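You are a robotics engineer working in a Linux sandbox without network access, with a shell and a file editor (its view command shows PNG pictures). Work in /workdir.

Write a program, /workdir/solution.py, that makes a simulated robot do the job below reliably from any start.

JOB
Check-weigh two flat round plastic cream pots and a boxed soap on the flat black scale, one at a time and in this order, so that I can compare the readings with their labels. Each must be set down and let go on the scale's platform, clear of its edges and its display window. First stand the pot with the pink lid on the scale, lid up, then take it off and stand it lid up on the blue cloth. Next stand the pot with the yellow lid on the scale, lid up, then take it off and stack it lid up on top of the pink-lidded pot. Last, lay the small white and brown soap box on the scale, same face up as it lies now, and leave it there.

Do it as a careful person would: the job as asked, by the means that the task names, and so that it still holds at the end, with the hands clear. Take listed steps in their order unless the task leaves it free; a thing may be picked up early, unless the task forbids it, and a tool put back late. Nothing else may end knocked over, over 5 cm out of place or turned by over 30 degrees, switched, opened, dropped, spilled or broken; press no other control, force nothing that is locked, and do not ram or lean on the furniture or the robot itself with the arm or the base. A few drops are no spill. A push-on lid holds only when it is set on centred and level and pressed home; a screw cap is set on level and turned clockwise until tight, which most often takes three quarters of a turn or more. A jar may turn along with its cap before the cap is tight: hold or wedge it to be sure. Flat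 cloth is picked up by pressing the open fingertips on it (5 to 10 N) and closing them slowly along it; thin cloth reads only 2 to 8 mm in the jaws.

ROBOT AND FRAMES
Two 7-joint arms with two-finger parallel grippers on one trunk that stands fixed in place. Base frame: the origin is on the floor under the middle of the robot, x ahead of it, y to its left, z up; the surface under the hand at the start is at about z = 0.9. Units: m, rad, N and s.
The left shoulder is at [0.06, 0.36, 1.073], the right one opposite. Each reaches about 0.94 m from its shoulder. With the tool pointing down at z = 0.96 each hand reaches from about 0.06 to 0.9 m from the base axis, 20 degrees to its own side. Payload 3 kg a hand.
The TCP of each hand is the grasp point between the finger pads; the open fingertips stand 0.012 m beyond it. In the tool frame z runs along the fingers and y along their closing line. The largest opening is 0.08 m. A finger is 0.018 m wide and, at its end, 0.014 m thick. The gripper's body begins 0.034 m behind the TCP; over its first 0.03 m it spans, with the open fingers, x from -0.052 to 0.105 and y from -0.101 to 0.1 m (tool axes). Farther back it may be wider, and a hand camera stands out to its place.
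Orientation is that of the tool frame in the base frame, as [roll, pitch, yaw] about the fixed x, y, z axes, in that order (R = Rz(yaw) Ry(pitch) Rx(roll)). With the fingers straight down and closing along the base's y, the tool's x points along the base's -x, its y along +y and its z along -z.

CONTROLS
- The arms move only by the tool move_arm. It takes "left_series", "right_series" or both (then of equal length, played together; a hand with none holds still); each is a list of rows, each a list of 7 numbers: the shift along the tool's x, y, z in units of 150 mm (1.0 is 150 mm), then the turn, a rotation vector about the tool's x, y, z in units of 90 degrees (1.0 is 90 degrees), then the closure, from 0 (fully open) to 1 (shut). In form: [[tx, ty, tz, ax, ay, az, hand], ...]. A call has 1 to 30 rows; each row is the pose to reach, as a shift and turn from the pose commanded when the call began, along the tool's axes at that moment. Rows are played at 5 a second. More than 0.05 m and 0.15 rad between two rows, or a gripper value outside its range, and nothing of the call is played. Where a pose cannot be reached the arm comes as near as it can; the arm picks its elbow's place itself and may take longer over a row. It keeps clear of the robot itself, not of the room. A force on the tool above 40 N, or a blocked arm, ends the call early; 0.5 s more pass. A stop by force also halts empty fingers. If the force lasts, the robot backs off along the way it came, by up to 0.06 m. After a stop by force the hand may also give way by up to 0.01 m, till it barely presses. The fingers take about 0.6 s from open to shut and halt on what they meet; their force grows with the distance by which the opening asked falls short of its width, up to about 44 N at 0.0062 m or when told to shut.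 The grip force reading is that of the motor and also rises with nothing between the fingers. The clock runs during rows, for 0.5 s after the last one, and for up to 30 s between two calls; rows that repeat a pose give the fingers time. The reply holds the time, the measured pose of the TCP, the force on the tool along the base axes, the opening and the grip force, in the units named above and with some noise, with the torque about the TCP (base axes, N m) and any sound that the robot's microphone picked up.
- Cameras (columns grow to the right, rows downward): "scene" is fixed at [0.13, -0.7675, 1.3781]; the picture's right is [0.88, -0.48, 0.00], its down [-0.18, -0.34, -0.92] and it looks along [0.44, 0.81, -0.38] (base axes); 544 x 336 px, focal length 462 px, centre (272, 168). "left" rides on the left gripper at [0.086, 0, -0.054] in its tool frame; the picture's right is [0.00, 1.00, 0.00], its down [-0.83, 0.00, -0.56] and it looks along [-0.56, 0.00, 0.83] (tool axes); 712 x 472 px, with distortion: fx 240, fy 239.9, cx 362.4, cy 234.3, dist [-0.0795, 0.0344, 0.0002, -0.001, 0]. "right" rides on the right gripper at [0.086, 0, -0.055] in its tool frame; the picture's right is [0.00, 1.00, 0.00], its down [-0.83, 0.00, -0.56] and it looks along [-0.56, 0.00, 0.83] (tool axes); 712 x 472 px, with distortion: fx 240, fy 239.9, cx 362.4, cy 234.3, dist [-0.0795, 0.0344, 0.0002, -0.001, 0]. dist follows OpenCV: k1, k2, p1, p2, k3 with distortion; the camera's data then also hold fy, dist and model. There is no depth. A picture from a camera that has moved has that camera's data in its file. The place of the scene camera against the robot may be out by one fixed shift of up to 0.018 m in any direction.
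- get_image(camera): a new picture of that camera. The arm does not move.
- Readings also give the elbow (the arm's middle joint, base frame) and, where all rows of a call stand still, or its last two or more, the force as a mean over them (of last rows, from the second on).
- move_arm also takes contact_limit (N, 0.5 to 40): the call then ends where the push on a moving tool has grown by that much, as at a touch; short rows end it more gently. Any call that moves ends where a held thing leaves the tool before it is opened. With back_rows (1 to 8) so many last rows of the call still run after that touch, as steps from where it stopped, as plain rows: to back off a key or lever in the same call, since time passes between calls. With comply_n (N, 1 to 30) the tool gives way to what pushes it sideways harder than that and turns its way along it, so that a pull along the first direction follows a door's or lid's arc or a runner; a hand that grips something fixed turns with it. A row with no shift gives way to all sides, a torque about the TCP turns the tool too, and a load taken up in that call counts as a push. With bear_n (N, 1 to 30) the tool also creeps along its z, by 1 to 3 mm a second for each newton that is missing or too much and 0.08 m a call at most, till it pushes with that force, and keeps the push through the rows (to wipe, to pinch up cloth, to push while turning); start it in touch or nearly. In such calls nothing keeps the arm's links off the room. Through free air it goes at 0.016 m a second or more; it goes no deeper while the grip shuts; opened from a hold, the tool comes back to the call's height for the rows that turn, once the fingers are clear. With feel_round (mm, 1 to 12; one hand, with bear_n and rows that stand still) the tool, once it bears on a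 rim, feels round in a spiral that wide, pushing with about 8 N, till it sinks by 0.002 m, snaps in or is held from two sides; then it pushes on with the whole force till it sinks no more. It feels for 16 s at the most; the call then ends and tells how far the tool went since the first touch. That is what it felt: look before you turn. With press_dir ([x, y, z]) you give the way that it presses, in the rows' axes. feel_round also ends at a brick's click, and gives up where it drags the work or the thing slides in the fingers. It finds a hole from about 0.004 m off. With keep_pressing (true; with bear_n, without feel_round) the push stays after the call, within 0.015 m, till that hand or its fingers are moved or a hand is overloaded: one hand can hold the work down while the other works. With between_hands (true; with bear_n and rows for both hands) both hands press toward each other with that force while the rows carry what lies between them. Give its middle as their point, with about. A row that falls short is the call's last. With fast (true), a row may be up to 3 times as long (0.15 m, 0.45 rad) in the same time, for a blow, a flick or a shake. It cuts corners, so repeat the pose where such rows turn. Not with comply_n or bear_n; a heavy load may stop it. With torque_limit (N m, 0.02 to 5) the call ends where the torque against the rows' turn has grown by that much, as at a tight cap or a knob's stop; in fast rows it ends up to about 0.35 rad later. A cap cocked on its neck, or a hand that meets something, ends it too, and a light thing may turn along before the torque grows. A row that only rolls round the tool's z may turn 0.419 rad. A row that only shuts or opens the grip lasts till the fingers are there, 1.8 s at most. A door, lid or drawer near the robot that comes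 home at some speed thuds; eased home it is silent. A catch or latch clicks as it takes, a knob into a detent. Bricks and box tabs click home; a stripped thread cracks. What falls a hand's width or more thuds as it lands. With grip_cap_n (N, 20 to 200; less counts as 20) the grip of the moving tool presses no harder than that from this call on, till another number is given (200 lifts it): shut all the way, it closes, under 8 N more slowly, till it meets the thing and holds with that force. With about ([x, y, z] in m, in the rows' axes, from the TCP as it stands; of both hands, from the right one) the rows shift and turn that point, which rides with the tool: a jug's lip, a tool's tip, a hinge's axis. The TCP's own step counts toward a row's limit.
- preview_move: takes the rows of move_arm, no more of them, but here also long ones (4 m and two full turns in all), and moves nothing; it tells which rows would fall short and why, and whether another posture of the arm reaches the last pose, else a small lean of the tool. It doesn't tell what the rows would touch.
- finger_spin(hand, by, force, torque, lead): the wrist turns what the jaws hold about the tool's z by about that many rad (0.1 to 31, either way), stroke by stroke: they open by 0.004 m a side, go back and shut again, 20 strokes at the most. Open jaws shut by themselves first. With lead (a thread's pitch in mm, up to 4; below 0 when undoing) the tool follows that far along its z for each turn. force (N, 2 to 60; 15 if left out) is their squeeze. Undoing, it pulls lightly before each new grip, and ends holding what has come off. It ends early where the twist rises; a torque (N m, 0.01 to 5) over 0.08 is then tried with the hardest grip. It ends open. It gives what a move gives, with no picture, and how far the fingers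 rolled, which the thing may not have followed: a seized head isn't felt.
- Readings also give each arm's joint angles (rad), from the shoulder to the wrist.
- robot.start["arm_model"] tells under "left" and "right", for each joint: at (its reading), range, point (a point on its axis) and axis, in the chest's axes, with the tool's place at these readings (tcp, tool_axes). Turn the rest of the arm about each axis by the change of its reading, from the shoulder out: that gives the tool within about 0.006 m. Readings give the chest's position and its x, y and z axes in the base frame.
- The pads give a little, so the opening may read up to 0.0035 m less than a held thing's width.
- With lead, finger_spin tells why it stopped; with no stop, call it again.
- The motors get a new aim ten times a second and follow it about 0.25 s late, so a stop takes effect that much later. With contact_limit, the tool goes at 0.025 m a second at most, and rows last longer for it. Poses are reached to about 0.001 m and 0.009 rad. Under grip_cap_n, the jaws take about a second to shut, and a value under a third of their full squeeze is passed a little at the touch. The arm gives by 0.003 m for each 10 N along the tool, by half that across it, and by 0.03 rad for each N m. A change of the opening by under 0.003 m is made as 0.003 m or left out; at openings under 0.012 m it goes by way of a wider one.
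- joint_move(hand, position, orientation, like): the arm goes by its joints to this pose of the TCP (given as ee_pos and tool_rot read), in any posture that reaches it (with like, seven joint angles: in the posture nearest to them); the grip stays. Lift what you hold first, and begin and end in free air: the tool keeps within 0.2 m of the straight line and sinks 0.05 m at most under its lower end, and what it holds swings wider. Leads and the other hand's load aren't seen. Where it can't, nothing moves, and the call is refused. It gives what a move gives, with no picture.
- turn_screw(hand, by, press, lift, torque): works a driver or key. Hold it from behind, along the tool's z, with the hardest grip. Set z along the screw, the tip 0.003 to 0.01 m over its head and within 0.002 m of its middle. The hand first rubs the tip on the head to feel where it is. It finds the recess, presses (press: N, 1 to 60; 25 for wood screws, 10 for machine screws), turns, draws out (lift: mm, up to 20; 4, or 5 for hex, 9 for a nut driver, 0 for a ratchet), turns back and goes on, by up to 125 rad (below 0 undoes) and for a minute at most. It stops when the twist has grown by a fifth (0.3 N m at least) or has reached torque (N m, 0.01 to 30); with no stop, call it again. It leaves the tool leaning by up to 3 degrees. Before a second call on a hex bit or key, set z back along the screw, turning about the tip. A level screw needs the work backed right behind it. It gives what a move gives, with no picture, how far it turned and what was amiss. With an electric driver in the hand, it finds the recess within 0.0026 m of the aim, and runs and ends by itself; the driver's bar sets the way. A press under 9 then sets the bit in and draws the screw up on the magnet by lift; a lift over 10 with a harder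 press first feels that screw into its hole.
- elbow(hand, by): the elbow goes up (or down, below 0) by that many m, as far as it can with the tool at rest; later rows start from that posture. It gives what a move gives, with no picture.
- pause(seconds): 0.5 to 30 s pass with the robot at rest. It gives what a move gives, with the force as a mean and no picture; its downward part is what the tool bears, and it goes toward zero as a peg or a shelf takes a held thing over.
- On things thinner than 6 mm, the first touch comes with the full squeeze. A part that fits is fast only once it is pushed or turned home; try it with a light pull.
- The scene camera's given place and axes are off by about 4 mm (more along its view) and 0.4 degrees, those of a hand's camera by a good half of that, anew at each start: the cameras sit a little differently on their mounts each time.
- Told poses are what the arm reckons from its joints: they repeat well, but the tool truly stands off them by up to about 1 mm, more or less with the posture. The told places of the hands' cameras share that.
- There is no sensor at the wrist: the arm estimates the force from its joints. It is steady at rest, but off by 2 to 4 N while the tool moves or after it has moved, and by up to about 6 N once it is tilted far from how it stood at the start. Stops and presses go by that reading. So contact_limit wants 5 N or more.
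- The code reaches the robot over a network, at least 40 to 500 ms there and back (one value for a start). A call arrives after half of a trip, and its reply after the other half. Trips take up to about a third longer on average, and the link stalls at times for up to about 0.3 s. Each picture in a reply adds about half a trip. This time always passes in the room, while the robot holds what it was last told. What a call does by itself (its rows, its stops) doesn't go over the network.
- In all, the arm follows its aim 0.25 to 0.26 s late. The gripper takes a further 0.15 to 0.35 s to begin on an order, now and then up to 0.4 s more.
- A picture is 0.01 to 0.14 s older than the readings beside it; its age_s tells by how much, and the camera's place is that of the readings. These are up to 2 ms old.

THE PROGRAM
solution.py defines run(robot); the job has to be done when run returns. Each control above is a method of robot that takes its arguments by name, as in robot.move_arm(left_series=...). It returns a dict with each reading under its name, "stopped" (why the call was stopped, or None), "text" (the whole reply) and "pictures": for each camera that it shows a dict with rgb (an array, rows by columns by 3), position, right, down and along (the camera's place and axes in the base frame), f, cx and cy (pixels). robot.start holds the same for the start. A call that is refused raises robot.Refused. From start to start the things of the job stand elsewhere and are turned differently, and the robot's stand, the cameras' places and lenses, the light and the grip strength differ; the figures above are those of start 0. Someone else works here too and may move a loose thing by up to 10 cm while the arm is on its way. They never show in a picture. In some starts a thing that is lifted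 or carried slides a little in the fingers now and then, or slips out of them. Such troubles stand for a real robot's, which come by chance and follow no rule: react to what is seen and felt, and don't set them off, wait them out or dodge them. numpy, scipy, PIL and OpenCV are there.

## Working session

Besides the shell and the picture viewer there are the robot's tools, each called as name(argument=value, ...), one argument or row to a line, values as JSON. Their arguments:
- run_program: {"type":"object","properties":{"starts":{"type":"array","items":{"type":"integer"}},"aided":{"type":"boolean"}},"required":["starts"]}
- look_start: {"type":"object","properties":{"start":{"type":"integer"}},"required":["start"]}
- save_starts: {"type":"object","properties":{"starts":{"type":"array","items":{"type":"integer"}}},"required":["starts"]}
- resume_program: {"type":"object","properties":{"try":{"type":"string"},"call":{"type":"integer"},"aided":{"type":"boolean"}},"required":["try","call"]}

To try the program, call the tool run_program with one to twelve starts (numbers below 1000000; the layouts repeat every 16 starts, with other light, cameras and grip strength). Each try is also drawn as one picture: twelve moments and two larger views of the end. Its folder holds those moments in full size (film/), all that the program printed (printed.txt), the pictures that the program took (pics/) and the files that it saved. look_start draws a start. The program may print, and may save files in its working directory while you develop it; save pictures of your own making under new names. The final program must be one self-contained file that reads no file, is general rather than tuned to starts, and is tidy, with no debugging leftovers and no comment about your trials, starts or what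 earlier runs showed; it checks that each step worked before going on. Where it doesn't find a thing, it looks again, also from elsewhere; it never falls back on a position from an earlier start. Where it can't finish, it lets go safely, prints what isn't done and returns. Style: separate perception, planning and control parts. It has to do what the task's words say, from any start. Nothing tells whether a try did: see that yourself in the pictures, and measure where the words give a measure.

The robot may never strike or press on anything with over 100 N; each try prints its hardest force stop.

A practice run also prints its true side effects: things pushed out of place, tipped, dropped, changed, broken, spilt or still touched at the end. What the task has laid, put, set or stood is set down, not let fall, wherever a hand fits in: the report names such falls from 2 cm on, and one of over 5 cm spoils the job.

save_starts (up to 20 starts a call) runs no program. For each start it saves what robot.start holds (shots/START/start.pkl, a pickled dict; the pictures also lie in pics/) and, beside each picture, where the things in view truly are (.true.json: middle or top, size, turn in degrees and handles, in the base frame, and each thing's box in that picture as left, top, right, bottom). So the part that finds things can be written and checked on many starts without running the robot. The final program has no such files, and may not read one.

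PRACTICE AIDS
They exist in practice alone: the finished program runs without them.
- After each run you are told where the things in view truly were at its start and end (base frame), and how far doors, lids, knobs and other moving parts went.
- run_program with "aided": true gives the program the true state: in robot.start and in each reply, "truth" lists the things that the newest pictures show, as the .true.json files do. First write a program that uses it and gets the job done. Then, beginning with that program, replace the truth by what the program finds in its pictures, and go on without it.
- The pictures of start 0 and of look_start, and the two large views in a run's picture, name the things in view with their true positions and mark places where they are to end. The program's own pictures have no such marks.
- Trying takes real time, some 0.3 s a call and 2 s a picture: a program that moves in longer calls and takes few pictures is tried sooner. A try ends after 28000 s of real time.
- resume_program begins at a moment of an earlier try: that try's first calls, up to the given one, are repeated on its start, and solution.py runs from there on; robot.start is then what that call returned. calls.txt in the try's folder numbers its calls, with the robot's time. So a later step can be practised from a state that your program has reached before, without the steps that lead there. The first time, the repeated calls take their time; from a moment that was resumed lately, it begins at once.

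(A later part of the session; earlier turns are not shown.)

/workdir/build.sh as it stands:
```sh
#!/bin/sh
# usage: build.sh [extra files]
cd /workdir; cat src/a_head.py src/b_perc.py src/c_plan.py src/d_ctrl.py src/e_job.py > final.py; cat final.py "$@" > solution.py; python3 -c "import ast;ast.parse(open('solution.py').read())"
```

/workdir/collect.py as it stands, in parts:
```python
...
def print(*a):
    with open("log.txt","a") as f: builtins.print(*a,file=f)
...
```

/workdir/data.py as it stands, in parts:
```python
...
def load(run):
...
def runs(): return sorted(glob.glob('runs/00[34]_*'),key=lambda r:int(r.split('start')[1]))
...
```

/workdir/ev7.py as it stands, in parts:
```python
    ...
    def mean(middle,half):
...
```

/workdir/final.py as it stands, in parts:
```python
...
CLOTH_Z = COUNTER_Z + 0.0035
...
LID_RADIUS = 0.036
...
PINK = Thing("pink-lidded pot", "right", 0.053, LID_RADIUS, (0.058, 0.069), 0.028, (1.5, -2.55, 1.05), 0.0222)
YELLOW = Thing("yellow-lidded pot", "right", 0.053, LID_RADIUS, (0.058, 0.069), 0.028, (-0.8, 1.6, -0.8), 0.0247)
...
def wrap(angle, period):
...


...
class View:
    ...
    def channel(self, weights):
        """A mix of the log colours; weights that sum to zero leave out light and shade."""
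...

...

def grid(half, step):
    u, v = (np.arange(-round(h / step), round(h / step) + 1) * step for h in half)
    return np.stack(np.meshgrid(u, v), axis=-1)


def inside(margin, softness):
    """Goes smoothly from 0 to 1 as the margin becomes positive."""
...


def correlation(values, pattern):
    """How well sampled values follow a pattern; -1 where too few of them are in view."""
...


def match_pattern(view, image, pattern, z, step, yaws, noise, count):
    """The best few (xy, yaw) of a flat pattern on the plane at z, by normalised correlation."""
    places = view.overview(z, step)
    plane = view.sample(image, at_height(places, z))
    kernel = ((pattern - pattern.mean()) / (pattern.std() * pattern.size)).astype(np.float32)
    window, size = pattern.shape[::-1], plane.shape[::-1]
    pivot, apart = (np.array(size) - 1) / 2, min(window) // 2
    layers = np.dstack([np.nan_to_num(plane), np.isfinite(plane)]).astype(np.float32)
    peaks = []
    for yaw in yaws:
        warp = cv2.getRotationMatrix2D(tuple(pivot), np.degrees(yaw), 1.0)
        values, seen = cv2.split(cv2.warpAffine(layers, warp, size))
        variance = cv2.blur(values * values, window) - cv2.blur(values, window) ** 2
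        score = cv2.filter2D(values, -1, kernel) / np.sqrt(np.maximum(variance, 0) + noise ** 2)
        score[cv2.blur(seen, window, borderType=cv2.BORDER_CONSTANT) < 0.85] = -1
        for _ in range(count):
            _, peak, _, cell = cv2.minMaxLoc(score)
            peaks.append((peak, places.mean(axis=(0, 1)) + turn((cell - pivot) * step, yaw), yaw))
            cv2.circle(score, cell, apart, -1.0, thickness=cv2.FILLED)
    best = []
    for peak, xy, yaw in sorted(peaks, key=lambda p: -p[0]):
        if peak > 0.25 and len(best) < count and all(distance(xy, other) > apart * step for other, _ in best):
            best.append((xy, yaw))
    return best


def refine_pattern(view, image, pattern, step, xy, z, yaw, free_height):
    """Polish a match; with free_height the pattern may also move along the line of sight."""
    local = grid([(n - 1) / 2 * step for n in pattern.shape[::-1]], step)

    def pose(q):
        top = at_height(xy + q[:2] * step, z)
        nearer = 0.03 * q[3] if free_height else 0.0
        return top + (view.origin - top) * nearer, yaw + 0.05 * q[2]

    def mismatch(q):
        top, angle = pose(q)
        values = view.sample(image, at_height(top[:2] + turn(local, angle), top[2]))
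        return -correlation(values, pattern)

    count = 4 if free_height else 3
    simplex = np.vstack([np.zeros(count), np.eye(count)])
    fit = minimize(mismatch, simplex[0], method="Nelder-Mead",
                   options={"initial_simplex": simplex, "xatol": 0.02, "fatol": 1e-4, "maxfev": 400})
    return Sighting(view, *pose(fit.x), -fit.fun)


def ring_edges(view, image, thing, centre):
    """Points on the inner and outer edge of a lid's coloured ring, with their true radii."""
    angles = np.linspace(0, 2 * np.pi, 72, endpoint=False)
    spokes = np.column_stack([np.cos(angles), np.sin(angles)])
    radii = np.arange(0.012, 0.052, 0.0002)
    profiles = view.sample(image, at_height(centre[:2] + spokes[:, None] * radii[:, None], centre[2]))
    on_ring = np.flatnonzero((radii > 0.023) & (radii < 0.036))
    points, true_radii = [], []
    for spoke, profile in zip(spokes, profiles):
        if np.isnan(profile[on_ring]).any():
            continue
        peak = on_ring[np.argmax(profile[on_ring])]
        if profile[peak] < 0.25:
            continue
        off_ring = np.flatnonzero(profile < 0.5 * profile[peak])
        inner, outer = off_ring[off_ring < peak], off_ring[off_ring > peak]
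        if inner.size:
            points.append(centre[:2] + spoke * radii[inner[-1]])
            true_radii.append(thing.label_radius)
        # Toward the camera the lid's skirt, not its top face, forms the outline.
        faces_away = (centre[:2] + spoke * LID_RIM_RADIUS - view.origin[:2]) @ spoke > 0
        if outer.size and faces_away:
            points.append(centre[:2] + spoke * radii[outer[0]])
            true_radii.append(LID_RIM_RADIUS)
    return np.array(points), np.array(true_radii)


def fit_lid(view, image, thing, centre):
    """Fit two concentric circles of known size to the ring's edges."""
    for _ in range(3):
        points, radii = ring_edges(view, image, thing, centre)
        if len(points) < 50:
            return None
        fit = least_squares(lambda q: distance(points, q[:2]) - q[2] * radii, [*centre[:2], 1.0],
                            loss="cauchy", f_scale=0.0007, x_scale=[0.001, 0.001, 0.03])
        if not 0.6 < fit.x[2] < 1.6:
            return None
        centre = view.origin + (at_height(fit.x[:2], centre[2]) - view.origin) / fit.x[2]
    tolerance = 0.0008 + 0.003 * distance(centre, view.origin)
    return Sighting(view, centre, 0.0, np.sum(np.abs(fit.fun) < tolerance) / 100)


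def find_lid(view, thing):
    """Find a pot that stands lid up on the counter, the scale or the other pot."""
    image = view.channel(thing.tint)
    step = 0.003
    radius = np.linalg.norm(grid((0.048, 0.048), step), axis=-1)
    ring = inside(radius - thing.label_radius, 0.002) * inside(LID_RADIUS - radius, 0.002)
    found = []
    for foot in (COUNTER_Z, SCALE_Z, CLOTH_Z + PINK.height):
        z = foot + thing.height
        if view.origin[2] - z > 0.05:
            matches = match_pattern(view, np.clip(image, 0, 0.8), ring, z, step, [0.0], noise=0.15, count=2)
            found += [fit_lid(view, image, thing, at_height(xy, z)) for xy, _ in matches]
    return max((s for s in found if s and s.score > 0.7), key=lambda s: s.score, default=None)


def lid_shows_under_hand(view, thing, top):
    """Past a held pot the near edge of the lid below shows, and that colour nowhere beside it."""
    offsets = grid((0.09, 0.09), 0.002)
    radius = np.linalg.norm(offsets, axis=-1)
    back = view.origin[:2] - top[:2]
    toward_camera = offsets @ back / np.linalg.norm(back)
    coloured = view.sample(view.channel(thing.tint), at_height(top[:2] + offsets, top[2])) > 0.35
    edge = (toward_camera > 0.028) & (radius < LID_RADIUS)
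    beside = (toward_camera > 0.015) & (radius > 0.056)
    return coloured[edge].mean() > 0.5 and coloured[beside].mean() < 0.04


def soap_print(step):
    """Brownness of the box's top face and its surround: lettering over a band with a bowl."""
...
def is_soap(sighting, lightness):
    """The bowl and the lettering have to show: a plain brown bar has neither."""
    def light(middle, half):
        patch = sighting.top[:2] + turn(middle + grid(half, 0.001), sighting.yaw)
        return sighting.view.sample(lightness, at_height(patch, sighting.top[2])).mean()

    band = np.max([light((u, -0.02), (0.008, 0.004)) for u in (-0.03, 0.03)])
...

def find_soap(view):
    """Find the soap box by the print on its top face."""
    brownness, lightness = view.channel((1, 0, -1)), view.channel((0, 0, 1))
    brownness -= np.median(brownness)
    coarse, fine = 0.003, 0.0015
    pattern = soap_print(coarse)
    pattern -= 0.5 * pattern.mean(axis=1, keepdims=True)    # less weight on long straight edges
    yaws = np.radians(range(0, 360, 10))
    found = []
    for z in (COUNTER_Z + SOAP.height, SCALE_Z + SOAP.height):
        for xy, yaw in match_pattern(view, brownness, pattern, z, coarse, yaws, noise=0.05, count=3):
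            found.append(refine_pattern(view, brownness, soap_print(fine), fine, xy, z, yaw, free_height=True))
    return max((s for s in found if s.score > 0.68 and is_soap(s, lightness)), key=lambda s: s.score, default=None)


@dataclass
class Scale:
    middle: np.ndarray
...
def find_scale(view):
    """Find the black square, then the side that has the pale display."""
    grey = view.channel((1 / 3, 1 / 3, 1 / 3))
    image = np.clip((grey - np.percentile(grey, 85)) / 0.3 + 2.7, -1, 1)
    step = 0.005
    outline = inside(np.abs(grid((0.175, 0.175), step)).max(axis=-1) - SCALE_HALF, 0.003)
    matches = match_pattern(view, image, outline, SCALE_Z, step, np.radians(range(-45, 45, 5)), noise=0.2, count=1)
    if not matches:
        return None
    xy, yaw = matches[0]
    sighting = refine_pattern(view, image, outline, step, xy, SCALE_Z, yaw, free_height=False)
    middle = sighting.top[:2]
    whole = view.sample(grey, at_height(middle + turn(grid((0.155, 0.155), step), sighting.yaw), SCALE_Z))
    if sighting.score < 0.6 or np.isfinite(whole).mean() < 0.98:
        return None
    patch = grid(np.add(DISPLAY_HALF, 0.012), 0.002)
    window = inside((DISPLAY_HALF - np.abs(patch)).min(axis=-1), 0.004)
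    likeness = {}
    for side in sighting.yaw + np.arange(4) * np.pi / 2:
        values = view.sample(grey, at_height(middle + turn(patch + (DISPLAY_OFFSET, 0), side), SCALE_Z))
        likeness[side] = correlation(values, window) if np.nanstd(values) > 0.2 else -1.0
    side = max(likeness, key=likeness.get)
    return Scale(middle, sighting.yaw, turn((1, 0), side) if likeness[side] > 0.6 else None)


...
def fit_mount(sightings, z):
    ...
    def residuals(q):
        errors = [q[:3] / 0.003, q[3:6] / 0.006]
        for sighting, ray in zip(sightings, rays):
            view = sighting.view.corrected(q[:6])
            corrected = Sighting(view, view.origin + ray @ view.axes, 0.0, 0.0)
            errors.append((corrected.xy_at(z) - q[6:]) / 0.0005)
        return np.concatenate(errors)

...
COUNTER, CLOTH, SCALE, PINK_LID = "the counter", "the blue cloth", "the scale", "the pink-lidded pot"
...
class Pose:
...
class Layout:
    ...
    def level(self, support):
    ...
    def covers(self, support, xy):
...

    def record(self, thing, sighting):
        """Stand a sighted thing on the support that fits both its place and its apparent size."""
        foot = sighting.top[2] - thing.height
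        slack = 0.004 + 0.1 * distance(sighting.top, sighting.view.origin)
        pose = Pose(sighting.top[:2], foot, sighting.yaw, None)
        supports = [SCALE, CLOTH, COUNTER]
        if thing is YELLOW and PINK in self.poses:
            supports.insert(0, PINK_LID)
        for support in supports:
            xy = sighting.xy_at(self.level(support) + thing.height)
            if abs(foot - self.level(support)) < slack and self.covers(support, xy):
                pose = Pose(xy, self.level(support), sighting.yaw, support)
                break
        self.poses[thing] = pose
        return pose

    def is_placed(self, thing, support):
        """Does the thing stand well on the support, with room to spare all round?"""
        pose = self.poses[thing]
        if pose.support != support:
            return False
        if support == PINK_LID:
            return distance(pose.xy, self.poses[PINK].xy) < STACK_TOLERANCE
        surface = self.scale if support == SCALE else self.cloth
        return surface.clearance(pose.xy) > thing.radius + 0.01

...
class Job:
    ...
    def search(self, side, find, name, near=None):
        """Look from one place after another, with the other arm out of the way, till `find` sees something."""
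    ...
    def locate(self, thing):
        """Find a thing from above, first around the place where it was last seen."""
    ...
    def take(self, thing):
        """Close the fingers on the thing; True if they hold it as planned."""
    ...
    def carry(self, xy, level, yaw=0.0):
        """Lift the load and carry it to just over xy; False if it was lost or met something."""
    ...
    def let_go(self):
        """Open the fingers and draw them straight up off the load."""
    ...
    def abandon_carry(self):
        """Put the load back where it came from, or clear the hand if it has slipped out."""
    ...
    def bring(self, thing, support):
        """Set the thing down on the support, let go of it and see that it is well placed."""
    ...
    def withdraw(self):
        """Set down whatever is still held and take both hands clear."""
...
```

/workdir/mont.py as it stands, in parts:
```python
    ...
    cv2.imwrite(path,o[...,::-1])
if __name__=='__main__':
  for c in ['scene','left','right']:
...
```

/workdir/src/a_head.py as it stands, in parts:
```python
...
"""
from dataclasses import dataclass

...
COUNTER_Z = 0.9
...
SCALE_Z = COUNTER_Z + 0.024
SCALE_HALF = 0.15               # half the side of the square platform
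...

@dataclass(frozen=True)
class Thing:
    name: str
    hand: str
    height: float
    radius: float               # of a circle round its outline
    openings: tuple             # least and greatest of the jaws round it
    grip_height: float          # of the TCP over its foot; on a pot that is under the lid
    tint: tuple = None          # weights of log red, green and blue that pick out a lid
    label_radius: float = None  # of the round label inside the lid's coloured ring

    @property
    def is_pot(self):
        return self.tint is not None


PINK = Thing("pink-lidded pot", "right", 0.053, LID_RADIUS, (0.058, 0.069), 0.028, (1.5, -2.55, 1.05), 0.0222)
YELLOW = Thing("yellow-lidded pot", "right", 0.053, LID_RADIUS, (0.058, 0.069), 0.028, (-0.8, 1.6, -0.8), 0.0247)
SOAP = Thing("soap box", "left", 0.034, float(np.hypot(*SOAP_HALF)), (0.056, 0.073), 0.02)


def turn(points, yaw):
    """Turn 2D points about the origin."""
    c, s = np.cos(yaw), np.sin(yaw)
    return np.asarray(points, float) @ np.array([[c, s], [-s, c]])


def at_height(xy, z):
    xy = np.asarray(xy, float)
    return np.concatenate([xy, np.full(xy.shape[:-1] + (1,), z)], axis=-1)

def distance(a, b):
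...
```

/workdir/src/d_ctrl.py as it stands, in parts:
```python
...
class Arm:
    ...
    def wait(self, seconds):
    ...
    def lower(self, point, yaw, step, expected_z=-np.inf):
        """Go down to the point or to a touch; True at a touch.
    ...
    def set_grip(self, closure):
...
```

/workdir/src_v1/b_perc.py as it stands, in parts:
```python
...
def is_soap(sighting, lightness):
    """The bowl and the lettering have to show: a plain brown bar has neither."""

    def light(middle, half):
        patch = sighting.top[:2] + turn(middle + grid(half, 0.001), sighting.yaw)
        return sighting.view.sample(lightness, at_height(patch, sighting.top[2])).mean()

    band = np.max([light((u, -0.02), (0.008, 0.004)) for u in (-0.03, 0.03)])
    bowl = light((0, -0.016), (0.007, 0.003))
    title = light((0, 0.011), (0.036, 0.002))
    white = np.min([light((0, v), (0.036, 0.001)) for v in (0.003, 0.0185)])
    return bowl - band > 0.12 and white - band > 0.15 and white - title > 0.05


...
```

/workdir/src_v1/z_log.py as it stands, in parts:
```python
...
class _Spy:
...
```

```bash
cd /workdir; grep -n -B5 -A3 'passed its limit' runs/011_start2/log.txt | cut -c1-150
python3 - <<'E'
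p='src/b_perc.py';s=open(p).read()
old=s[s.index('@dataclass\nclass Sighting'):s.index('def grid(')]
new='''@dataclass
class Sighting:
    """A thing's top face, with its middle at `top`; the distance comes from its size in the picture."""
    view: View
    top: np.ndarray
    yaw: float = 0.0
    score: float = 0.0
    lean: tuple = (0.0, 0.0)    # rotation vector about the base's x and y

    @property
    def slack(self):
        """By how much the height may be out."""
        return 0.004 + 0.1 * distance(self.top, self.view.origin)

    def xy_at(self, z):
        """Where the line of sight to the thing meets the level plane at z."""
        ray = self.top - self.view.origin
        return (self.view.origin + ray * (z - self.view.origin[2]) / ray[2])[:2]

    def sample(self, image, points):
        """The image's values at points of the face, given along its own axes."""
        plane = Rotation.from_rotvec([*self.lean, 0]).as_matrix()[:, :2]
        return self.view.sample(image, self.top + turn(points, self.yaw) @ plane.T)

    def lies_between(self, lowest, highest):
        """False for a look-alike whose size would put it under the counter or up in the air."""
        return lowest - self.slack < self.top[2] < highest + self.slack


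'''
s=s.replace(old,new)
old=s[s.index('def refine_pattern'):s.index('def ring_edges')]
new='''def refine_pattern(guess, image, pattern, step, freedoms):
    """Polish a match in x, y and yaw (3 freedoms), also in distance (4), or also in lean (6)."""
    points = grid([(n - 1) / 2 * step for n in pattern.shape[::-1]], step)

    def moved(q):
        q = np.pad(q, (0, 6 - freedoms))
        top = guess.top + (*(q[:2] * step), 0)
        top += (guess.view.origin - top) * 0.03 * q[3]
        return Sighting(guess.view, top, guess.yaw + 0.05 * q[2], lean=tuple(0.15 * q[4:]))

    simplex = np.vstack([np.zeros(freedoms), np.eye(freedoms)])
    fit = minimize(lambda q: -correlation(moved(q).sample(image, points), pattern), simplex[0], method="Nelder-Mead",
                   options={"initial_simplex": simplex, "xatol": 0.02, "fatol": 1e-4, "maxfev": 100 * freedoms})
    return replace(moved(fit.x), score=-fit.fun)


'''
s=s.replace(old,new)
s=s.replace('''        patch = sighting.top[:2] + turn(middle + grid(half, 0.001), sighting.yaw)
        return sighting.view.sample(lightness, at_height(patch, sighting.top[2])).mean()
''','''        return sighting.sample(lightness, middle + grid(half, 0.001)).mean()
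''')
s=s.replace('''found.append(refine_pattern(view, brownness, soap_print(fine), fine, xy, z, yaw, free_height=True))''',
'''found.append(refine_pattern(Sighting(view, at_height(xy, z), yaw), brownness, soap_print(fine), fine, 4))''')
s=s.replace('''refine_pattern(view, image, outline, step, xy, SCALE_Z, yaw, free_height=False)''','''refine_pattern(Sighting(view, at_height(xy, SCALE_Z), yaw), image, outline, step, 3)''')
s=s.replace('Sighting(view, view.origin + ray @ view.axes, 0.0, 0.0)','Sighting(view, view.origin + ray @ view.axes)')
s=s.replace('Sighting(view, centre, 0.0, np.sum(np.abs(fit.fun) < tolerance) / 100)','Sighting(view, centre, score=np.sum(np.abs(fit.fun) < tolerance) / 100)')
open(p,'w').write(s)
p='src/a_head.py';s=open(p).read()
s=s.replace('from dataclasses import dataclass','from dataclasses import dataclass, replace')
open(p,'w').write(s)
E
./build.sh src/z_log.py
cat > ev8.py <<'E'
import sys,glob,pickle,numpy as np,data,cv2
from multiprocessing import Pool
from final import *
cv2.setNumThreads(1)
def cands(e):
    view=data.view(e)
    brownness, lightness = view.channel((1, 0, -1)), view.channel((0, 0, 1))
    brownness -= np.median(brownness)
    coarse, fine = 0.003, 0.0015
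    pattern = soap_print(coarse); pattern -= 0.5 * pattern.mean(axis=1, keepdims=True)
    out=[]
    for z in (COUNTER_Z + SOAP.height, SCALE_Z + SOAP.height):
        for xy, yaw in match_pattern(view, brownness, pattern, z, coarse, np.radians(range(0, 360, 10)), noise=0.05, count=3):
            g=Sighting(view, at_height(xy, z), yaw)
            a=refine_pattern(g, brownness, soap_print(fine), fine, 4)
            b=refine_pattern(g, brownness, soap_print(fine), fine, 6)
            out.append([dict(top=s.top,yaw=s.yaw,score=s.score,lean=s.lean,ok=bool(is_soap(s,lightness)),slack=s.slack,origin=view.origin) for s in (a,b)])
    return dict(file=e['file'],tcp=e['tcp'],T=e['T'].get('soap box'),c=out)
if __name__=='__main__':
    es=[]
    for r in sorted(glob.glob('runs/011*'))+['runs/009_start2']+data.runs():
        prev=None
        for e in data.load(r):
            if e['cam']=='left' and e['width']>0.075 and (prev is None or np.linalg.norm(np.subtract(prev,e['tcp']))>0.01): es.append(e)
            prev=e['tcp']
    print(len(es))
    with Pool(8) as p: res=p.map(cands,es)
    pickle.dump(res,open('ev8.pkl','wb'))
E
nproc; time OMP_NUM_THREADS=1 python3 ev8.py
```

```text
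22-look left
23-47.2 left n=18 touch [0.5261, 0.1066, 0.9438] yaw=0.000 F=[1.0, 0.4, 1.3] w=0.08  
24-49.3 left n=2  [0.5261, 0.1067, 0.9438] yaw=0.000 F=[1.0, 0.4, 1.3] w=0.0613  
25-50.4 left n=2  [0.5257, 0.1067, 0.9664] yaw=-0.001 F=[1.9, -0.9, -3.4] w=0.0613  
26-52.7 left n=7  [0.5792, 0.2642, 0.9663] yaw=-0.147 F=[0.0, -2.1, -1.5] w=0.0567 stopped in row 7 (left hand): the held thing left the tool; the com
27:53.9 left n=2  [0.5791, 0.2641, 0.961] yaw=-0.147 F=[2.1, 0.8, 0.7] w=0.0367 stopped in row 2 (left hand): the force on the tool passed its limit a
28-55.9 left n=2  [0.5791, 0.264, 0.9611] yaw=-0.147 F=[2.5, 0.6, 0.0] w=0.0798  
29-58.8 left n=2  [0.5791, 0.264, 0.9611] yaw=-0.147 F=[2.5, 0.7, -0.2] w=0.0798  
30-60.7 left n=6  [0.5791, 0.2642, 1.0308] yaw=-0.147 F=[0.3, 0.3, -2.8] w=0.0798  
2
241
real	2m3.573s
user	4m3.148s
sys	0m1.829s
```

```bash
cd /workdir; cat > ev8b.py <<'E'
import pickle,numpy as np
res=pickle.load(open('ev8.pkl','rb'))
def ang(a,b):
    return np.degrees((a-np.radians(b)+np.pi/2)%np.pi-np.pi/2)
for k,name in ((0,'flat'),(1,'6dof')):
    G={};FP=[]
    for r in res:
        T=r['T'];best=None
        for c in r['c']:
            s=c[k]
            true=False
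            if T:
                top=np.array(T['centre'])+(0,0,0.016); d=s['top']-s['origin']; t=top-s['origin']
                true=np.linalg.norm(d/np.linalg.norm(d)*np.linalg.norm(t)-t)<0.025
            pl=0.934-s['slack']<s['top'][2]<0.958+s['slack']
            if true:
                if best is None or s['score']>best['score']: best=dict(s,pl=pl,dz=s['top'][2]-top[2],dyaw=ang(s['yaw'],T['yaw']))
            elif s['score']>0.6 and s['ok']: FP.append((round(s['score'],2),pl,round(s['top'][2],3),round(float(np.hypot(*s['lean'])),2),r['file'][5:]))
        if T:
            key=('tilt' if T['tilt']>5 else 'flat','close' if r['tcp'][2]<1.05 else 'far')
            G.setdefault(key,[]).append((best,T,r))
    print('=====',name)
    for key,v in sorted(G.items()):
        b=[x for x,_,_ in v if x and x['score']>0.68]
        g=[x for x in b if x['ok'] and x['pl']]
        print(key,'n',len(v),'scored',len(b),'ok',sum(x['ok'] for x in b),'plausible',sum(x['pl'] for x in b),'all',len(g),
          'score',np.percentile([x['score'] for x in g],[0,10,50]).round(2),'dz',np.percentile([x['dz']*1e3 for x in g],[0,10,50,90,100]).round(),'dyaw',np.percentile([abs(x['dyaw']) for x in g],[50,90,100]).round(1),'lean',np.degrees(np.percentile([np.hypot(*x['lean']) for x in g],[0,50,90,100])).round())
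    FP.sort(reverse=True); print('FP',len(FP),FP[:6]); print('FP plausible',[f for f in FP if f[1]][:8])
E
python3 ev8b.py
```

```text
===== flat
('flat', 'close') n 60 scored 59 ok 59 plausible 59 all 59 score [0.81 0.9  0.93] dz [-9. -7. -3. -2.  1.] dyaw [0.3 0.8 1.3] lean [0. 0. 0. 0.]
('flat', 'far') n 66 scored 66 ok 66 plausible 66 all 66 score [0.83 0.91 0.95] dz [-27. -21. -11.  -1.   3.] dyaw [0.2 0.7 1.3] lean [0. 0. 0. 0.]
('tilt', 'close') n 21 scored 20 ok 13 plausible 20 all 13 score [0.7  0.77 0.89] dz [-20. -14.  -5.   8.   9.] dyaw [0.9 4.  4.6] lean [0. 0. 0. 0.]
('tilt', 'far') n 94 scored 87 ok 54 plausible 80 all 53 score [0.87 0.91 0.95] dz [-68. -50. -29. -16.   1.] dyaw [ 2.5 11.1 18.4] lean [0. 0. 0. 0.]
FP 36 [(np.float64(0.83), np.False_, np.float64(1.075), 0.0, '011_start2/pics/004_left.png'), (np.float64(0.83), np.False_, np.float64(1.075), 0.0, '009_start2/pics/004_left.png'), (np.float64(0.82), np.False_, np.float64(1.076), 0.0, '011_start2/pics/109_left.png'), (np.float64(0.81), np.True_, np.float64(0.924), 0.0, '011_start2/pics/468_left.png'), (np.float64(0.81), np.True_, np.float64(0.924), 0.0, '011_start2/pics/468_left.png'), (np.float64(0.81), np.False_, np.float64(1.049), 0.0, '011_start2/pics/377_left.png')]
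FP plausible [(np.float64(0.81), np.True_, np.float64(0.924), 0.0, '011_start2/pics/468_left.png'), (np.float64(0.81), np.True_, np.float64(0.924), 0.0, '011_start2/pics/468_left.png'), (np.float64(0.79), np.True_, np.float64(0.92), 0.0, '011_start2/pics/374_left.png'), (np.float64(0.79), np.True_, np.float64(0.92), 0.0, '011_start2/pics/374_left.png'), (np.float64(0.79), np.True_, np.float64(0.903), 0.0, '011_start2/pics/383_left.png'), (np.float64(0.79), np.True_, np.float64(0.902), 0.0, '011_start2/pics/383_left.png'), (np.float64(0.78), np.True_, np.float64(0.904), 0.0, '011_start2/pics/328_left.png'), (np.float64(0.78), np.True_, np.float64(0.903), 0.0, '011_start2/pics/328_left.png')]
===== 6dof
('flat', 'close') n 60 scored 59 ok 59 plausible 59 all 59 score [0.81 0.9  0.93] dz [-7. -3. -0.  1.  7.] dyaw [0.3 0.9 1.4] lean [ 1.  5. 12. 17.]
('flat', 'far') n 66 scored 66 ok 62 plausible 66 all 62 score [0.86 0.92 0.96] dz [-43. -22. -11.  -1.   5.] dyaw [0.7 2.2 3. ] lean [ 1.  6. 28. 40.]
('tilt', 'close') n 21 scored 21 ok 20 plausible 20 all 20 score [0.75 0.87 0.92] dz [-10.  -8.  -5.  -1.   7.] dyaw [0.8 1.5 4.4] lean [12. 20. 25. 41.]
('tilt', 'far') n 94 scored 87 ok 86 plausible 86 all 85 score [0.88 0.93 0.96] dz [-51. -36. -17.   0.  21.] dyaw [ 1.9  4.4 11.4] lean [ 2. 19. 32. 51.]
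FP 18 [(np.float64(0.81), np.True_, np.float64(0.931), 0.15, '011_start2/pics/468_left.png'), (np.float64(0.81), np.True_, np.float64(0.925), 0.05, '011_start2/pics/468_left.png'), (np.float64(0.81), np.True_, np.float64(0.918), 0.13, '011_start2/pics/420_left.png'), (np.float64(0.81), np.True_, np.float64(0.915), 0.18, '011_start2/pics/420_left.png'), (np.float64(0.8), np.True_, np.float64(0.889), 0.2, '011_start2/pics/337_left.png'), (np.float64(0.79), np.True_, np.float64(0.963), 0.32, '011_start2/pics/194_left.png')]
FP plausible [(np.float64(0.81), np.True_, np.float64(0.931), 0.15, '011_start2/pics/468_left.png'), (np.float64(0.81), np.True_, np.float64(0.925), 0.05, '011_start2/pics/468_left.png'), (np.float64(0.81), np.True_, np.float64(0.918), 0.13, '011_start2/pics/420_left.png'), (np.float64(0.81), np.True_, np.float64(0.915), 0.18, '011_start2/pics/420_left.png'), (np.float64(0.8), np.True_, np.float64(0.889), 0.2, '011_start2/pics/337_left.png'), (np.float64(0.79), np.True_, np.float64(0.963), 0.32, '011_start2/pics/194_left.png'), (np.float64(0.79), np.True_, np.float64(0.961), 0.33, '011_start2/pics/194_left.png'), (np.float64(0.79), np.True_, np.float64(0.923), 0.98, '011_start2/pics/328_left.png')]
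```

```bash
cd /workdir; cat > ev8c.py <<'E'
import pickle,numpy as np,data,cv2
from final import *
from mont import mont
res=pickle.load(open('ev8.pkl','rb'))
E={}
ims=[]
items=[]
for r in res:
    T=r['T']
    for c in r['c']:
        for k in (0,1):
            s=c[k];true=False
            if T:
                top=np.array(T['centre'])+(0,0,0.016); d=s['top']-s['origin']; t=top-s['origin']
                true=np.linalg.norm(d/np.linalg.norm(d)*np.linalg.norm(t)-t)<0.025
            if not true and s['ok'] and s['score']>0.66 and not any(i[1] is r and i[3]==k for i in items): items.append((s['score'],r,s,k))
items.sort(key=lambda i:-i[0])
for sc,r,s,k in items[:32]:
    run=r['file'].split('/pics')[0]
    if run not in E: E[run]={e['file']:e for e in data.load(run)}
    v=data.view(E[run][r['file']]); S=Sighting(v,s['top'],s['yaw'],lean=s['lean'])
    im=np.dstack([S.sample(v.picture['rgb'][...,2-c].astype(np.float32),grid((0.07,0.05),0.001)[::-1]) for c in range(3)])
    im=np.nan_to_num(im).astype(np.uint8).copy(); cv2.putText(im,'%d %.2f z%.3f'%(k,sc,s['top'][2]),(2,10),0,0.36,(0,0,255)); ims.append(im)
while len(ims)%8: ims.append(ims[0]*0)
cv2.imwrite('pics/t1.png',np.vstack([np.hstack(ims[i:i+8]) for i in range(0,len(ims),8)]))
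E
python3 ev8c.py
```

```text
(no output)
```

View /workdir/pics/t1.png

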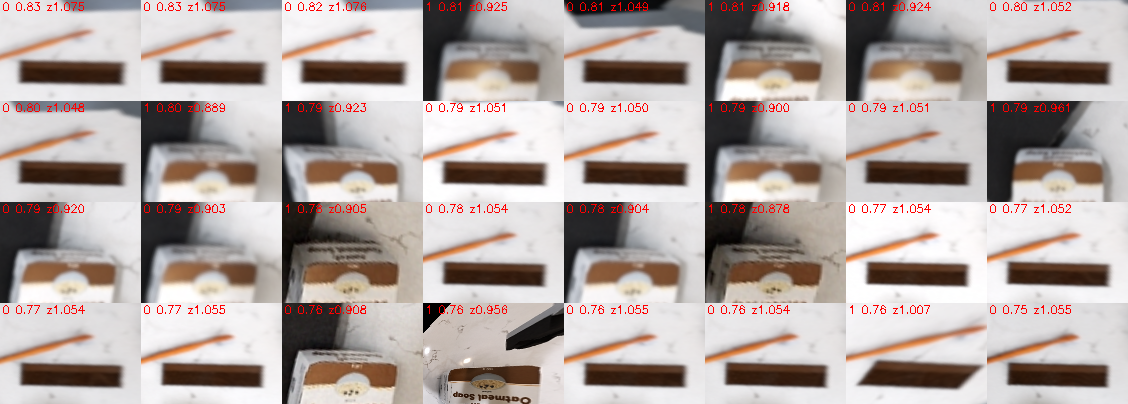

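```bash
cd /workdir; python3 - <<'E'
p='src/b_perc.py';s=open(p).read()
old=s[s.index('def refine_pattern'):s.index('def ring_edges')]
new='''def refine_pattern(guess, image, pattern, step, level):
    """Polish a match in its plane or, unless it is known to be level there, also in distance and lean."""
    points = grid([(n - 1) / 2 * step for n in pattern.shape[::-1]], step)
    freedoms = 3 if level else 6

    def moved(q):
        q = np.pad(q, (0, 6 - freedoms))
        top = guess.top + (*(q[:2] * step), 0)
        top += (guess.view.origin - top) * 0.03 * q[3]
        return Sighting(guess.view, top, guess.yaw + 0.05 * q[2], lean=tuple(0.15 * q[4:]))

    def mismatch(q):
        sighting = moved(q)
        return LEAN_COST * np.sum(np.square(sighting.lean)) - correlation(sighting.sample(image, points), pattern)

    simplex = np.vstack([np.zeros(freedoms), np.eye(freedoms)])
    fit = minimize(mismatch, simplex[0], method="Nelder-Mead",
                   options={"initial_simplex": simplex, "xatol": 0.02, "fatol": 1e-4, "maxfev": 100 * freedoms})
    return replace(moved(fit.x), score=-fit.fun)


'''
s=s.replace(old,new)
old=s[s.index('def find_soap'):s.index('@dataclass\nclass Scale')]
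new='''def find_soap(view):
    """Find the soap box by the print on its top face: on the counter, on the scale or leaning between the two."""
    brownness, lightness = view.channel((1, 0, -1)), view.channel((0, 0, 1))
    brownness -= np.median(brownness)
    coarse, fine = 0.003, 0.0015
    pattern = soap_print(coarse)
    pattern -= 0.5 * pattern.mean(axis=1, keepdims=True)    # less weight on long straight edges
    tops = (COUNTER_Z + SOAP.height, SCALE_Z + SOAP.height)
    found = []
    for z in tops:
        for xy, yaw in match_pattern(view, brownness, pattern, z, coarse, np.radians(range(0, 360, 10)), 0.05, 3):
            guess = Sighting(view, at_height(xy, z), yaw)
            found.append(refine_pattern(guess, brownness, soap_print(fine), fine, level=False))
    return best([s for s in found if s.score > 0.68 and s.lies_between(*tops) and is_soap(s, lightness)])


'''
s=s.replace(old,new)
s=s.replace('image, outline, step, 3)','image, outline, step, level=True)')
old=s[s.index('def find_lid'):s.index('def lid_shows_under_hand')]
new='''def find_lid(view, thing):
    """Find a pot that stands lid up on the counter, the scale or the other pot."""
    image = view.channel(thing.tint)
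    step = 0.003
    radius = np.linalg.norm(grid((0.048, 0.048), step), axis=-1)
    ring = inside(radius - thing.label_radius, 0.002) * inside(LID_RADIUS - radius, 0.002)
    tops = np.array([COUNTER_Z, SCALE_Z, CLOTH_Z + PINK.height]) + thing.height
    found = []
    for z in tops[tops < view.origin[2] - 0.05]:
        for xy, _ in match_pattern(view, np.clip(image, 0, 0.8), ring, z, step, [0.0], noise=0.15, count=2):
            found.append(fit_lid(view, image, thing, at_height(xy, z)))
    return best([s for s in found if s and s.score > 0.7 and s.lies_between(tops[0], tops[-1])])


'''
s=s.replace(old,new)
s=s.replace('''def match_pattern(''','''def best(sightings):
    return max(sightings, key=lambda s: s.score, default=None)


def match_pattern(''')
s=s.replace('''    best = []
    for peak, xy, yaw in sorted(peaks, key=lambda p: -p[0]):
        if peak > 0.25 and len(best) < count and all(distance(xy, other) > apart * step for other, _ in best):
            best.append((xy, yaw))
    return best
''','''    matches = []
    for peak, xy, yaw in sorted(peaks, key=lambda p: -p[0]):
        if peak > 0.25 and all(distance(xy, other) > apart * step for other, _ in matches):
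            matches.append((xy, yaw))
    return matches[:count]
''')
s=s.replace('''@dataclass
class View:''','''LEAN_COST = 0.05                # taken off a match's score for each squared radian of lean


@dataclass
class View:''')
open(p,'w').write(s)
p='src/c_plan.py';s=open(p).read()
old=s[s.index('    def record('):s.index('    def is_placed')]
new='''    def record(self, thing, sighting):
        """Stand a sighted thing on the support that fits both its place and its apparent size."""
        supports = [SCALE, CLOTH, COUNTER]
        if thing is YELLOW and PINK in self.poses:
            supports.insert(0, PINK_LID)
        for support in supports:
            top = self.level(support) + thing.height
            if sighting.lies_between(top, top) and self.covers(support, sighting.xy_at(top)):
                break
        else:
            support, top = None, sighting.top[2]
        self.poses[thing] = Pose(sighting.xy_at(top), top - thing.height, sighting.yaw, support)
        return self.poses[thing]

'''
s=s.replace(old,new)
open(p,'w').write(s)
E
./build.sh src/z_log.py
cat > ev9.py <<'E'
import sys,glob,pickle,numpy as np,data,cv2,time
from multiprocessing import Pool
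import final
from final import *
cv2.setNumThreads(1)
def one(e):
    s=find_soap(data.view(e))
    return dict(file=e['file'],tcp=e['tcp'],T=e['T'].get('soap box'),s=s and dict(top=s.top,yaw=s.yaw,score=s.score,lean=s.lean,origin=s.view.origin))
if __name__=='__main__':
    es=[]
    for r in sorted(glob.glob('runs/011*'))+['runs/009_start2']+data.runs():
        prev=None
        for e in data.load(r):
            if e['cam']=='left' and e['width']>0.075 and (prev is None or np.linalg.norm(np.subtract(prev,e['tcp']))>0.01): es.append(e)
            prev=e['tcp']
    for lc in map(float,sys.argv[1:]):
        final.LEAN_COST=lc
        with Pool(2) as p: res=p.map(one,es)
        G={};bad=[]
        for r in res:
            T,s=r['T'],r['s']
            if not T: continue
            key=('tilt' if T['tilt']>5 else 'flat','close' if r['tcp'][2]<1.05 else 'far');G.setdefault(key,[])
            if not s: bad.append(('miss',key,r['file'][5:])); continue
            top=np.array(T['centre'])+(0,0,0.016); d=s['top']-s['origin']; t=top-s['origin']
            err=np.linalg.norm(d/np.linalg.norm(d)*np.linalg.norm(t)-t)
            if err>0.025: bad.append(('wrong',round(err,3),round(s['score'],2),key,r['file'][5:])); continue
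            G[key].append((s['score'],(s['top'][2]-top[2])*1e3,abs(np.degrees(wrap(s['yaw']-np.radians(T['yaw']),np.pi))),np.degrees(np.hypot(*s['lean'])),err*1e3))
        print('=== cost',lc)
        for k,v in sorted(G.items()):
            v=np.array(v);print(k,len(v),*[n+str(np.percentile(v[:,i],[0,50,100]).round(2 if i==0 else 1)) for i,n in enumerate(('score','dz','dyaw','lean','err'))])
        for b in bad: print(' ',*b)
E
time OMP_NUM_THREADS=1 python3 ev9.py 0.05 0.15
```

```text
=== cost 0.05
('flat', 'close') 59 score[0.81 0.93 0.97] dz[-7.3 -1.1  4.8] dyaw[0.  0.3 1.5] lean[ 0.8  5.4 12.9] err[0.2 2.6 4.3]
('flat', 'far') 65 score[0.85 0.95 0.98] dz[-35.5  -9.1   4. ] dyaw[0.  0.6 3. ] lean[ 0.4  4.5 24.3] err[0.4 2.3 5.6]
('tilt', 'close') 20 score[0.75 0.92 0.96] dz[-8.4 -4.3  1.5] dyaw[0.  0.8 2.1] lean[ 8.5 17.2 25.6] err[ 1.2  5.9 10.9]
('tilt', 'far') 86 score[0.88 0.96 0.97] dz[-64.1 -24.7  16.2] dyaw[ 0.   1.5 11.1] lean[ 3.  12.6 30.2] err[ 3.8  6.6 10.8]
  miss ('tilt', 'far') 009_start2/pics/041_left.png
  miss ('tilt', 'far') 009_start2/pics/045_left.png
  miss ('tilt', 'far') 009_start2/pics/048_left.png
  miss ('tilt', 'far') 009_start2/pics/055_left.png
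  miss ('tilt', 'far') 009_start2/pics/059_left.png
  miss ('tilt', 'far') 009_start2/pics/263_left.png
  miss ('tilt', 'far') 009_start2/pics/266_left.png
  miss ('tilt', 'far') 009_start2/pics/270_left.png
  miss ('tilt', 'close') 009_start2/pics/275_left.png
  miss ('flat', 'close') 003_start3/pics/092_left.png
  miss ('flat', 'far') 004_start7/pics/004_left.png
=== cost 0.15
('flat', 'close') 59 score[0.81 0.93 0.97] dz[-9.2 -2.5  3.5] dyaw[0.  0.3 1.4] lean[0.2 4.1 8.2] err[0.1 2.4 4.3]
('flat', 'far') 65 score[0.85 0.95 0.98] dz[-33.  -10.7   1.4] dyaw[0.  0.4 2.9] lean[ 0.2  3.2 12.2] err[0.4 2.3 5.6]
('tilt', 'close') 20 score[0.74 0.91 0.95] dz[-8.  -3.8  1.5] dyaw[0.  0.6 3. ] lean[ 6.4 12.8 21.1] err[ 0.3  6.2 11. ]
('tilt', 'far') 86 score[0.87 0.95 0.97] dz[-68.6 -27.8  10.6] dyaw[ 0.   1.8 13.7] lean[ 1.1  7.4 24.4] err[ 3.8  6.9 10.8]
  miss ('tilt', 'far') 009_start2/pics/041_left.png
  miss ('tilt', 'far') 009_start2/pics/045_left.png
  miss ('tilt', 'far') 009_start2/pics/048_left.png
  miss ('tilt', 'far') 009_start2/pics/055_left.png
  miss ('tilt', 'far') 009_start2/pics/059_left.png
  miss ('tilt', 'far') 009_start2/pics/263_left.png
  miss ('tilt', 'far') 009_start2/pics/266_left.png
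  miss ('tilt', 'far') 009_start2/pics/270_left.png
  miss ('tilt', 'close') 009_start2/pics/275_left.png
  miss ('flat', 'close') 003_start3/pics/092_left.png
  miss ('flat', 'far') 004_start7/pics/004_left.png
real	3m12.667s
user	6m14.755s
sys	0m2.821s
```

```bash
cd /workdir; cat > ev10.py <<'E'
import sys,glob,pickle,numpy as np,data,cv2,time
from multiprocessing import Pool
import final
from final import *
cv2.setNumThreads(1)
def margins(sighting, lightness):
    def light(middle, half): return sighting.sample(lightness, middle + grid(half, 0.001)).mean()
    band = np.max([light((u, -0.02), (0.008, 0.004)) for u in (-0.03, 0.03)])
    bowl = light((0, -0.016), (0.007, 0.003)); title = light((0, 0.011), (0.036, 0.002))
    white = np.min([light((0, v), (0.036, 0.001)) for v in (0.003, 0.0185)])
    return np.array([bowl - band, white - band, white - title])
def one(e):
    v=data.view(e); L=v.channel((0,0,1)); seen=[]
    def spy(s,l): seen.append((s,margins(s,L))); return True
    final.is_soap=spy
    find_soap(v)
    return dict(file=e['file'],tcp=e['tcp'],rot=e['rot'],T=e['T'].get('soap box'),c=[dict(top=s.top,yaw=s.yaw,score=s.score,lean=s.lean,origin=s.view.origin,m=m) for s,m in seen])
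if __name__=='__main__':
    es=[]
    for r in sorted(glob.glob('runs/011*'))+data.runs():
        prev=None
        for e in data.load(r):
            if e['cam']=='left' and e['width']>0.075 and (prev is None or np.linalg.norm(np.subtract(prev,e['tcp']))>0.01): es.append(e)
            prev=e['tcp']
    final.LEAN_COST=0.08
    with Pool(2) as p: res=p.map(one,es)
    pickle.dump(res,open('ev10.pkl','wb'))
E
OMP_NUM_THREADS=1 python3 ev10.py; cat > ev10b.py <<'E'
import pickle,numpy as np
from final import *
res=pickle.load(open('ev10.pkl','rb'))
M={};F=[];X={}
for r in res:
    T=r['T']
    if not T: continue
    top=np.array(T['centre'])+(0,0,0.016);b=None
    for s in r['c']:
        d=s['top']-s['origin']; t=top-s['origin']; err=np.linalg.norm(d/np.linalg.norm(d)*np.linalg.norm(t)-t)
        if err<0.025:
            if b is None or s['score']>b['score']: b=s
        elif err>0.07: F.append((round(s['score'],2),s['m'].round(2).tolist(),s['top'].round(2).tolist(),r['file'][5:]))
    if b is None: continue
    key=('tilt' if T['tilt']>5 else 'flat','close' if r['tcp'][2]<1.05 else 'far')
    M.setdefault(key,[]).append(b['m'])
    if key[1]=='close':
        z=0.934 if T['centre'][2]<0.938 else 0.958
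        d=b['top']-b['origin']; xy=(b['origin']+d*(z-b['origin'][2])/d[2])[:2]
        n=Rotation.from_rotvec([*b['lean'],0]).apply([0,0,1])
        yaw=r['rot'][2]-np.pi
        X.setdefault(key,[]).append([*turn(xy-T['centre'][:2],-yaw),*turn(xy-0.017*n[:2]-T['centre'][:2],-yaw)])
for k,v in M.items(): print(k,np.sort(np.array(v),axis=0)[:3].round(2).tolist())
for k,v in X.items(): print(k,'along,across | corrected: min/med/max\n',(np.percentile(v,[0,50,100],axis=0)*1e3).round(1))
F.sort(reverse=True);print(len(F));[print(f) for f in F[:14]]
E
python3 ev10b.py
```

```text
('flat', 'far') [[0.7699999809265137, 0.8799999952316284, -0.03999999910593033], [0.949999988079071, 0.9800000190734863, 0.009999999776482582], [1.059999942779541, 1.0700000524520874, 0.019999999552965164]]
('flat', 'close') [[0.7400000095367432, 0.8100000023841858, 0.41999998688697815], [0.9800000190734863, 0.949999988079071, 0.44999998807907104], [1.0199999809265137, 1.0199999809265137, 0.46000000834465027]]
('tilt', 'far') [[0.5400000214576721, 0.550000011920929, 0.11999999731779099], [0.6499999761581421, 0.6600000262260437, 0.14000000059604645], [0.6499999761581421, 0.7200000286102295, 0.15000000596046448]]
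('tilt', 'close') [[0.7300000190734863, 0.7200000286102295, 0.33000001311302185], [0.7799999713897705, 0.7599999904632568, 0.3400000035762787], [0.9300000071525574, 0.949999988079071, 0.3799999952316284]]
('flat', 'close') along,across | corrected: min/med/max
 [[-2.7 -3.8 -2.5 -4.5]
 [ 1.7 -0.8  1.8  0.2]
 [ 4.5  2.3  4.2  4.1]]
('tilt', 'close') along,across | corrected: min/med/max
 [[ 4.4 -1.1  9.9  0.4]
 [12.2  3.9 15.1  3.2]
 [23.2 11.4 19.5  5.3]]
39
(np.float64(0.81), [0.20999999344348907, 1.2000000476837158, -0.05999999865889549], [0.73, 0.03, 0.93], '011_start9/pics/236_left.png')
(np.float64(0.81), [-0.1599999964237213, 1.7200000286102295, -0.009999999776482582], [0.7, 0.34, 1.0], '004_start5/pics/005_left.png')
(np.float64(0.81), [-0.23000000417232513, 1.7200000286102295, -0.009999999776482582], [0.72, 0.33, 0.98], '004_start5/pics/005_left.png')
(np.float64(0.8), [0.15000000596046448, 0.8700000047683716, -0.03999999910593033], [0.75, -0.1, 0.91], '011_start2/pics/197_left.png')
(np.float64(0.79), [0.5600000023841858, 1.3300000429153442, -0.05000000074505806], [0.84, -0.05, 0.88], '011_start9/pics/054_left.png')
(np.float64(0.79), [0.41999998688697815, 1.2000000476837158, -0.029999999329447746], [0.84, -0.05, 0.88], '011_start9/pics/193_left.png')
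(np.float64(0.79), [0.41999998688697815, 1.0499999523162842, -0.03999999910593033], [0.83, -0.03, 0.9], '011_start9/pics/236_left.png')
(np.float64(0.79), [0.4099999964237213, 1.190000057220459, -0.029999999329447746], [0.85, -0.05, 0.88], '011_start9/pics/193_left.png')
(np.float64(0.78), [0.49000000953674316, 1.2100000381469727, -0.05000000074505806], [0.8, 0.01, 0.94], '011_start9/pics/154_left.png')
(np.float64(0.78), [0.47999998927116394, 1.149999976158142, -0.05000000074505806], [0.79, 0.01, 0.93], '011_start9/pics/147_left.png')
(np.float64(0.78), [0.38999998569488525, 1.0700000524520874, -0.05000000074505806], [0.82, -0.13, 0.91], '011_start2/pics/200_left.png')
(np.float64(0.78), [0.36000001430511475, 0.9900000095367432, -0.03999999910593033], [0.82, -0.03, 0.9], '011_start9/pics/416_left.png')
(np.float64(0.78), [0.20000000298023224, 0.8899999856948853, -0.03999999910593033], [0.84, -0.14, 0.89], '011_start2/pics/417_left.png')
(np.float64(0.78), [-0.12999999523162842, 1.3300000429153442, -0.029999999329447746], [0.92, 0.18, 0.99], '011_start9/pics/104_left.png')
```

```bash
cd /workdir; cat >> ev10b.py <<'E'
print('closest to passing'); F.sort(key=lambda f:-min(f[1][0]-0.12,f[1][1]-0.15,(f[1][2]-0.05)*3)); [print(f[0],np.round(f[1],2),f[2:]) for f in F[:6]]
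E
python3 ev10b.py | tail -7
python3 - <<'E'
p='src/b_perc.py';s=open(p).read()
s=s.replace('LEAN_COST = 0.05 ','LEAN_COST = 0.08 ')
s=s.replace('''    return best([s for s in found if s.score > 0.68 and s.lies_between(*tops) and is_soap(s, lightness)])
''','''    soap = best([s for s in found if s.score > 0.68 and s.lies_between(*tops) and is_soap(s, lightness)])
    if soap and np.hypot(*soap.lean) > 0.2:                 # then its middle is not under that of its top
        return replace(soap, top=soap.top - np.cross([*soap.lean, 0], [0, 0, SOAP.height / 2]))
    return soap
''')
s=s.replace('return bowl - band > 0.12 and white - band > 0.15 and','return bowl - band > 0.2 and white - band > 0.2 and')
open(p,'w').write(s)
E
cat > src/t_soap.py <<'E'

def _truth(robot,cam,name):
    for t in robot.get_image(camera=cam).get('truth',[]):
        if t['name']==name: return '%s yaw %s tilt %s'%(t['centre'],t.get('yaw'),t.get('tilt'))
def _note(*a):
    print(*a)
    with open('log.txt','a') as o: print('##',*a,file=o)
def run(robot):
    robot=_Spy(robot)
    job=Job(robot)
    job.layout.scale=job.search("left",find_scale,"scale")
    job.layout.cloth=job.search("right",find_cloth,"cloth")
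    rng=np.random.default_rng(int(robot.start['pictures']['left']['f']*1000))
    for dy,yaw in [(0.004,0),(0.004,0.8),(0.015,0.5),(0.025,-0.8),(0.035,0.8),(0.012,0.15),(0.004,-1.5),(0.03,-1.5),(0.012,0),(0.052,-1.2),(0.036,0)]:
        try:
            for _ in range(3):
                if job.take(SOAP): break
            arm=job.load.arm
            if job.carry(job.layout.scale.middle+(rng.uniform(-0.02,0.08),SCALE_HALF+dy+rng.uniform(0,0.004)),SCALE_Z,yaw+rng.uniform(-0.1,0.1)):
                arm.lower(arm.tcp-(0,0,0.016),arm.yaw,0.003); arm.set_grip(0.0); arm.wait(1.0); job.let_go()
            else: job.abandon_carry()
            job.locate(SOAP)
            _note('drop',dy,yaw,_truth(robot,'left','soap box'))
            job.bring(SOAP,SCALE)
            _note('   ->',_truth(robot,'left','soap box'))
        except Unfinished as e:
            _note('FAILED',e,_truth(robot,'left','soap box')); break
    job.withdraw()
E
./build.sh src/z_log.py src/t_soap.py
```

```text
closest to passing
0.74 [-0.01  0.68 -0.02] ([0.61, 0.4, 0.96], '004_start11/pics/091_left.png')
0.79 [ 0.42  1.2  -0.03] ([0.84, -0.05, 0.88], '011_start9/pics/193_left.png')
0.79 [ 0.41  1.19 -0.03] ([0.85, -0.05, 0.88], '011_start9/pics/193_left.png')
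0.77 [ 0.42  1.24 -0.03] ([0.77, 0.03, 0.95], '011_start9/pics/462_left.png')
0.77 [ 0.33  0.93 -0.03] ([0.84, -0.15, 0.88], '011_start2/pics/153_left.png')
0.77 [ 0.3   0.95 -0.03] ([0.76, 0.03, 0.96], '011_start9/pics/416_left.png')
```

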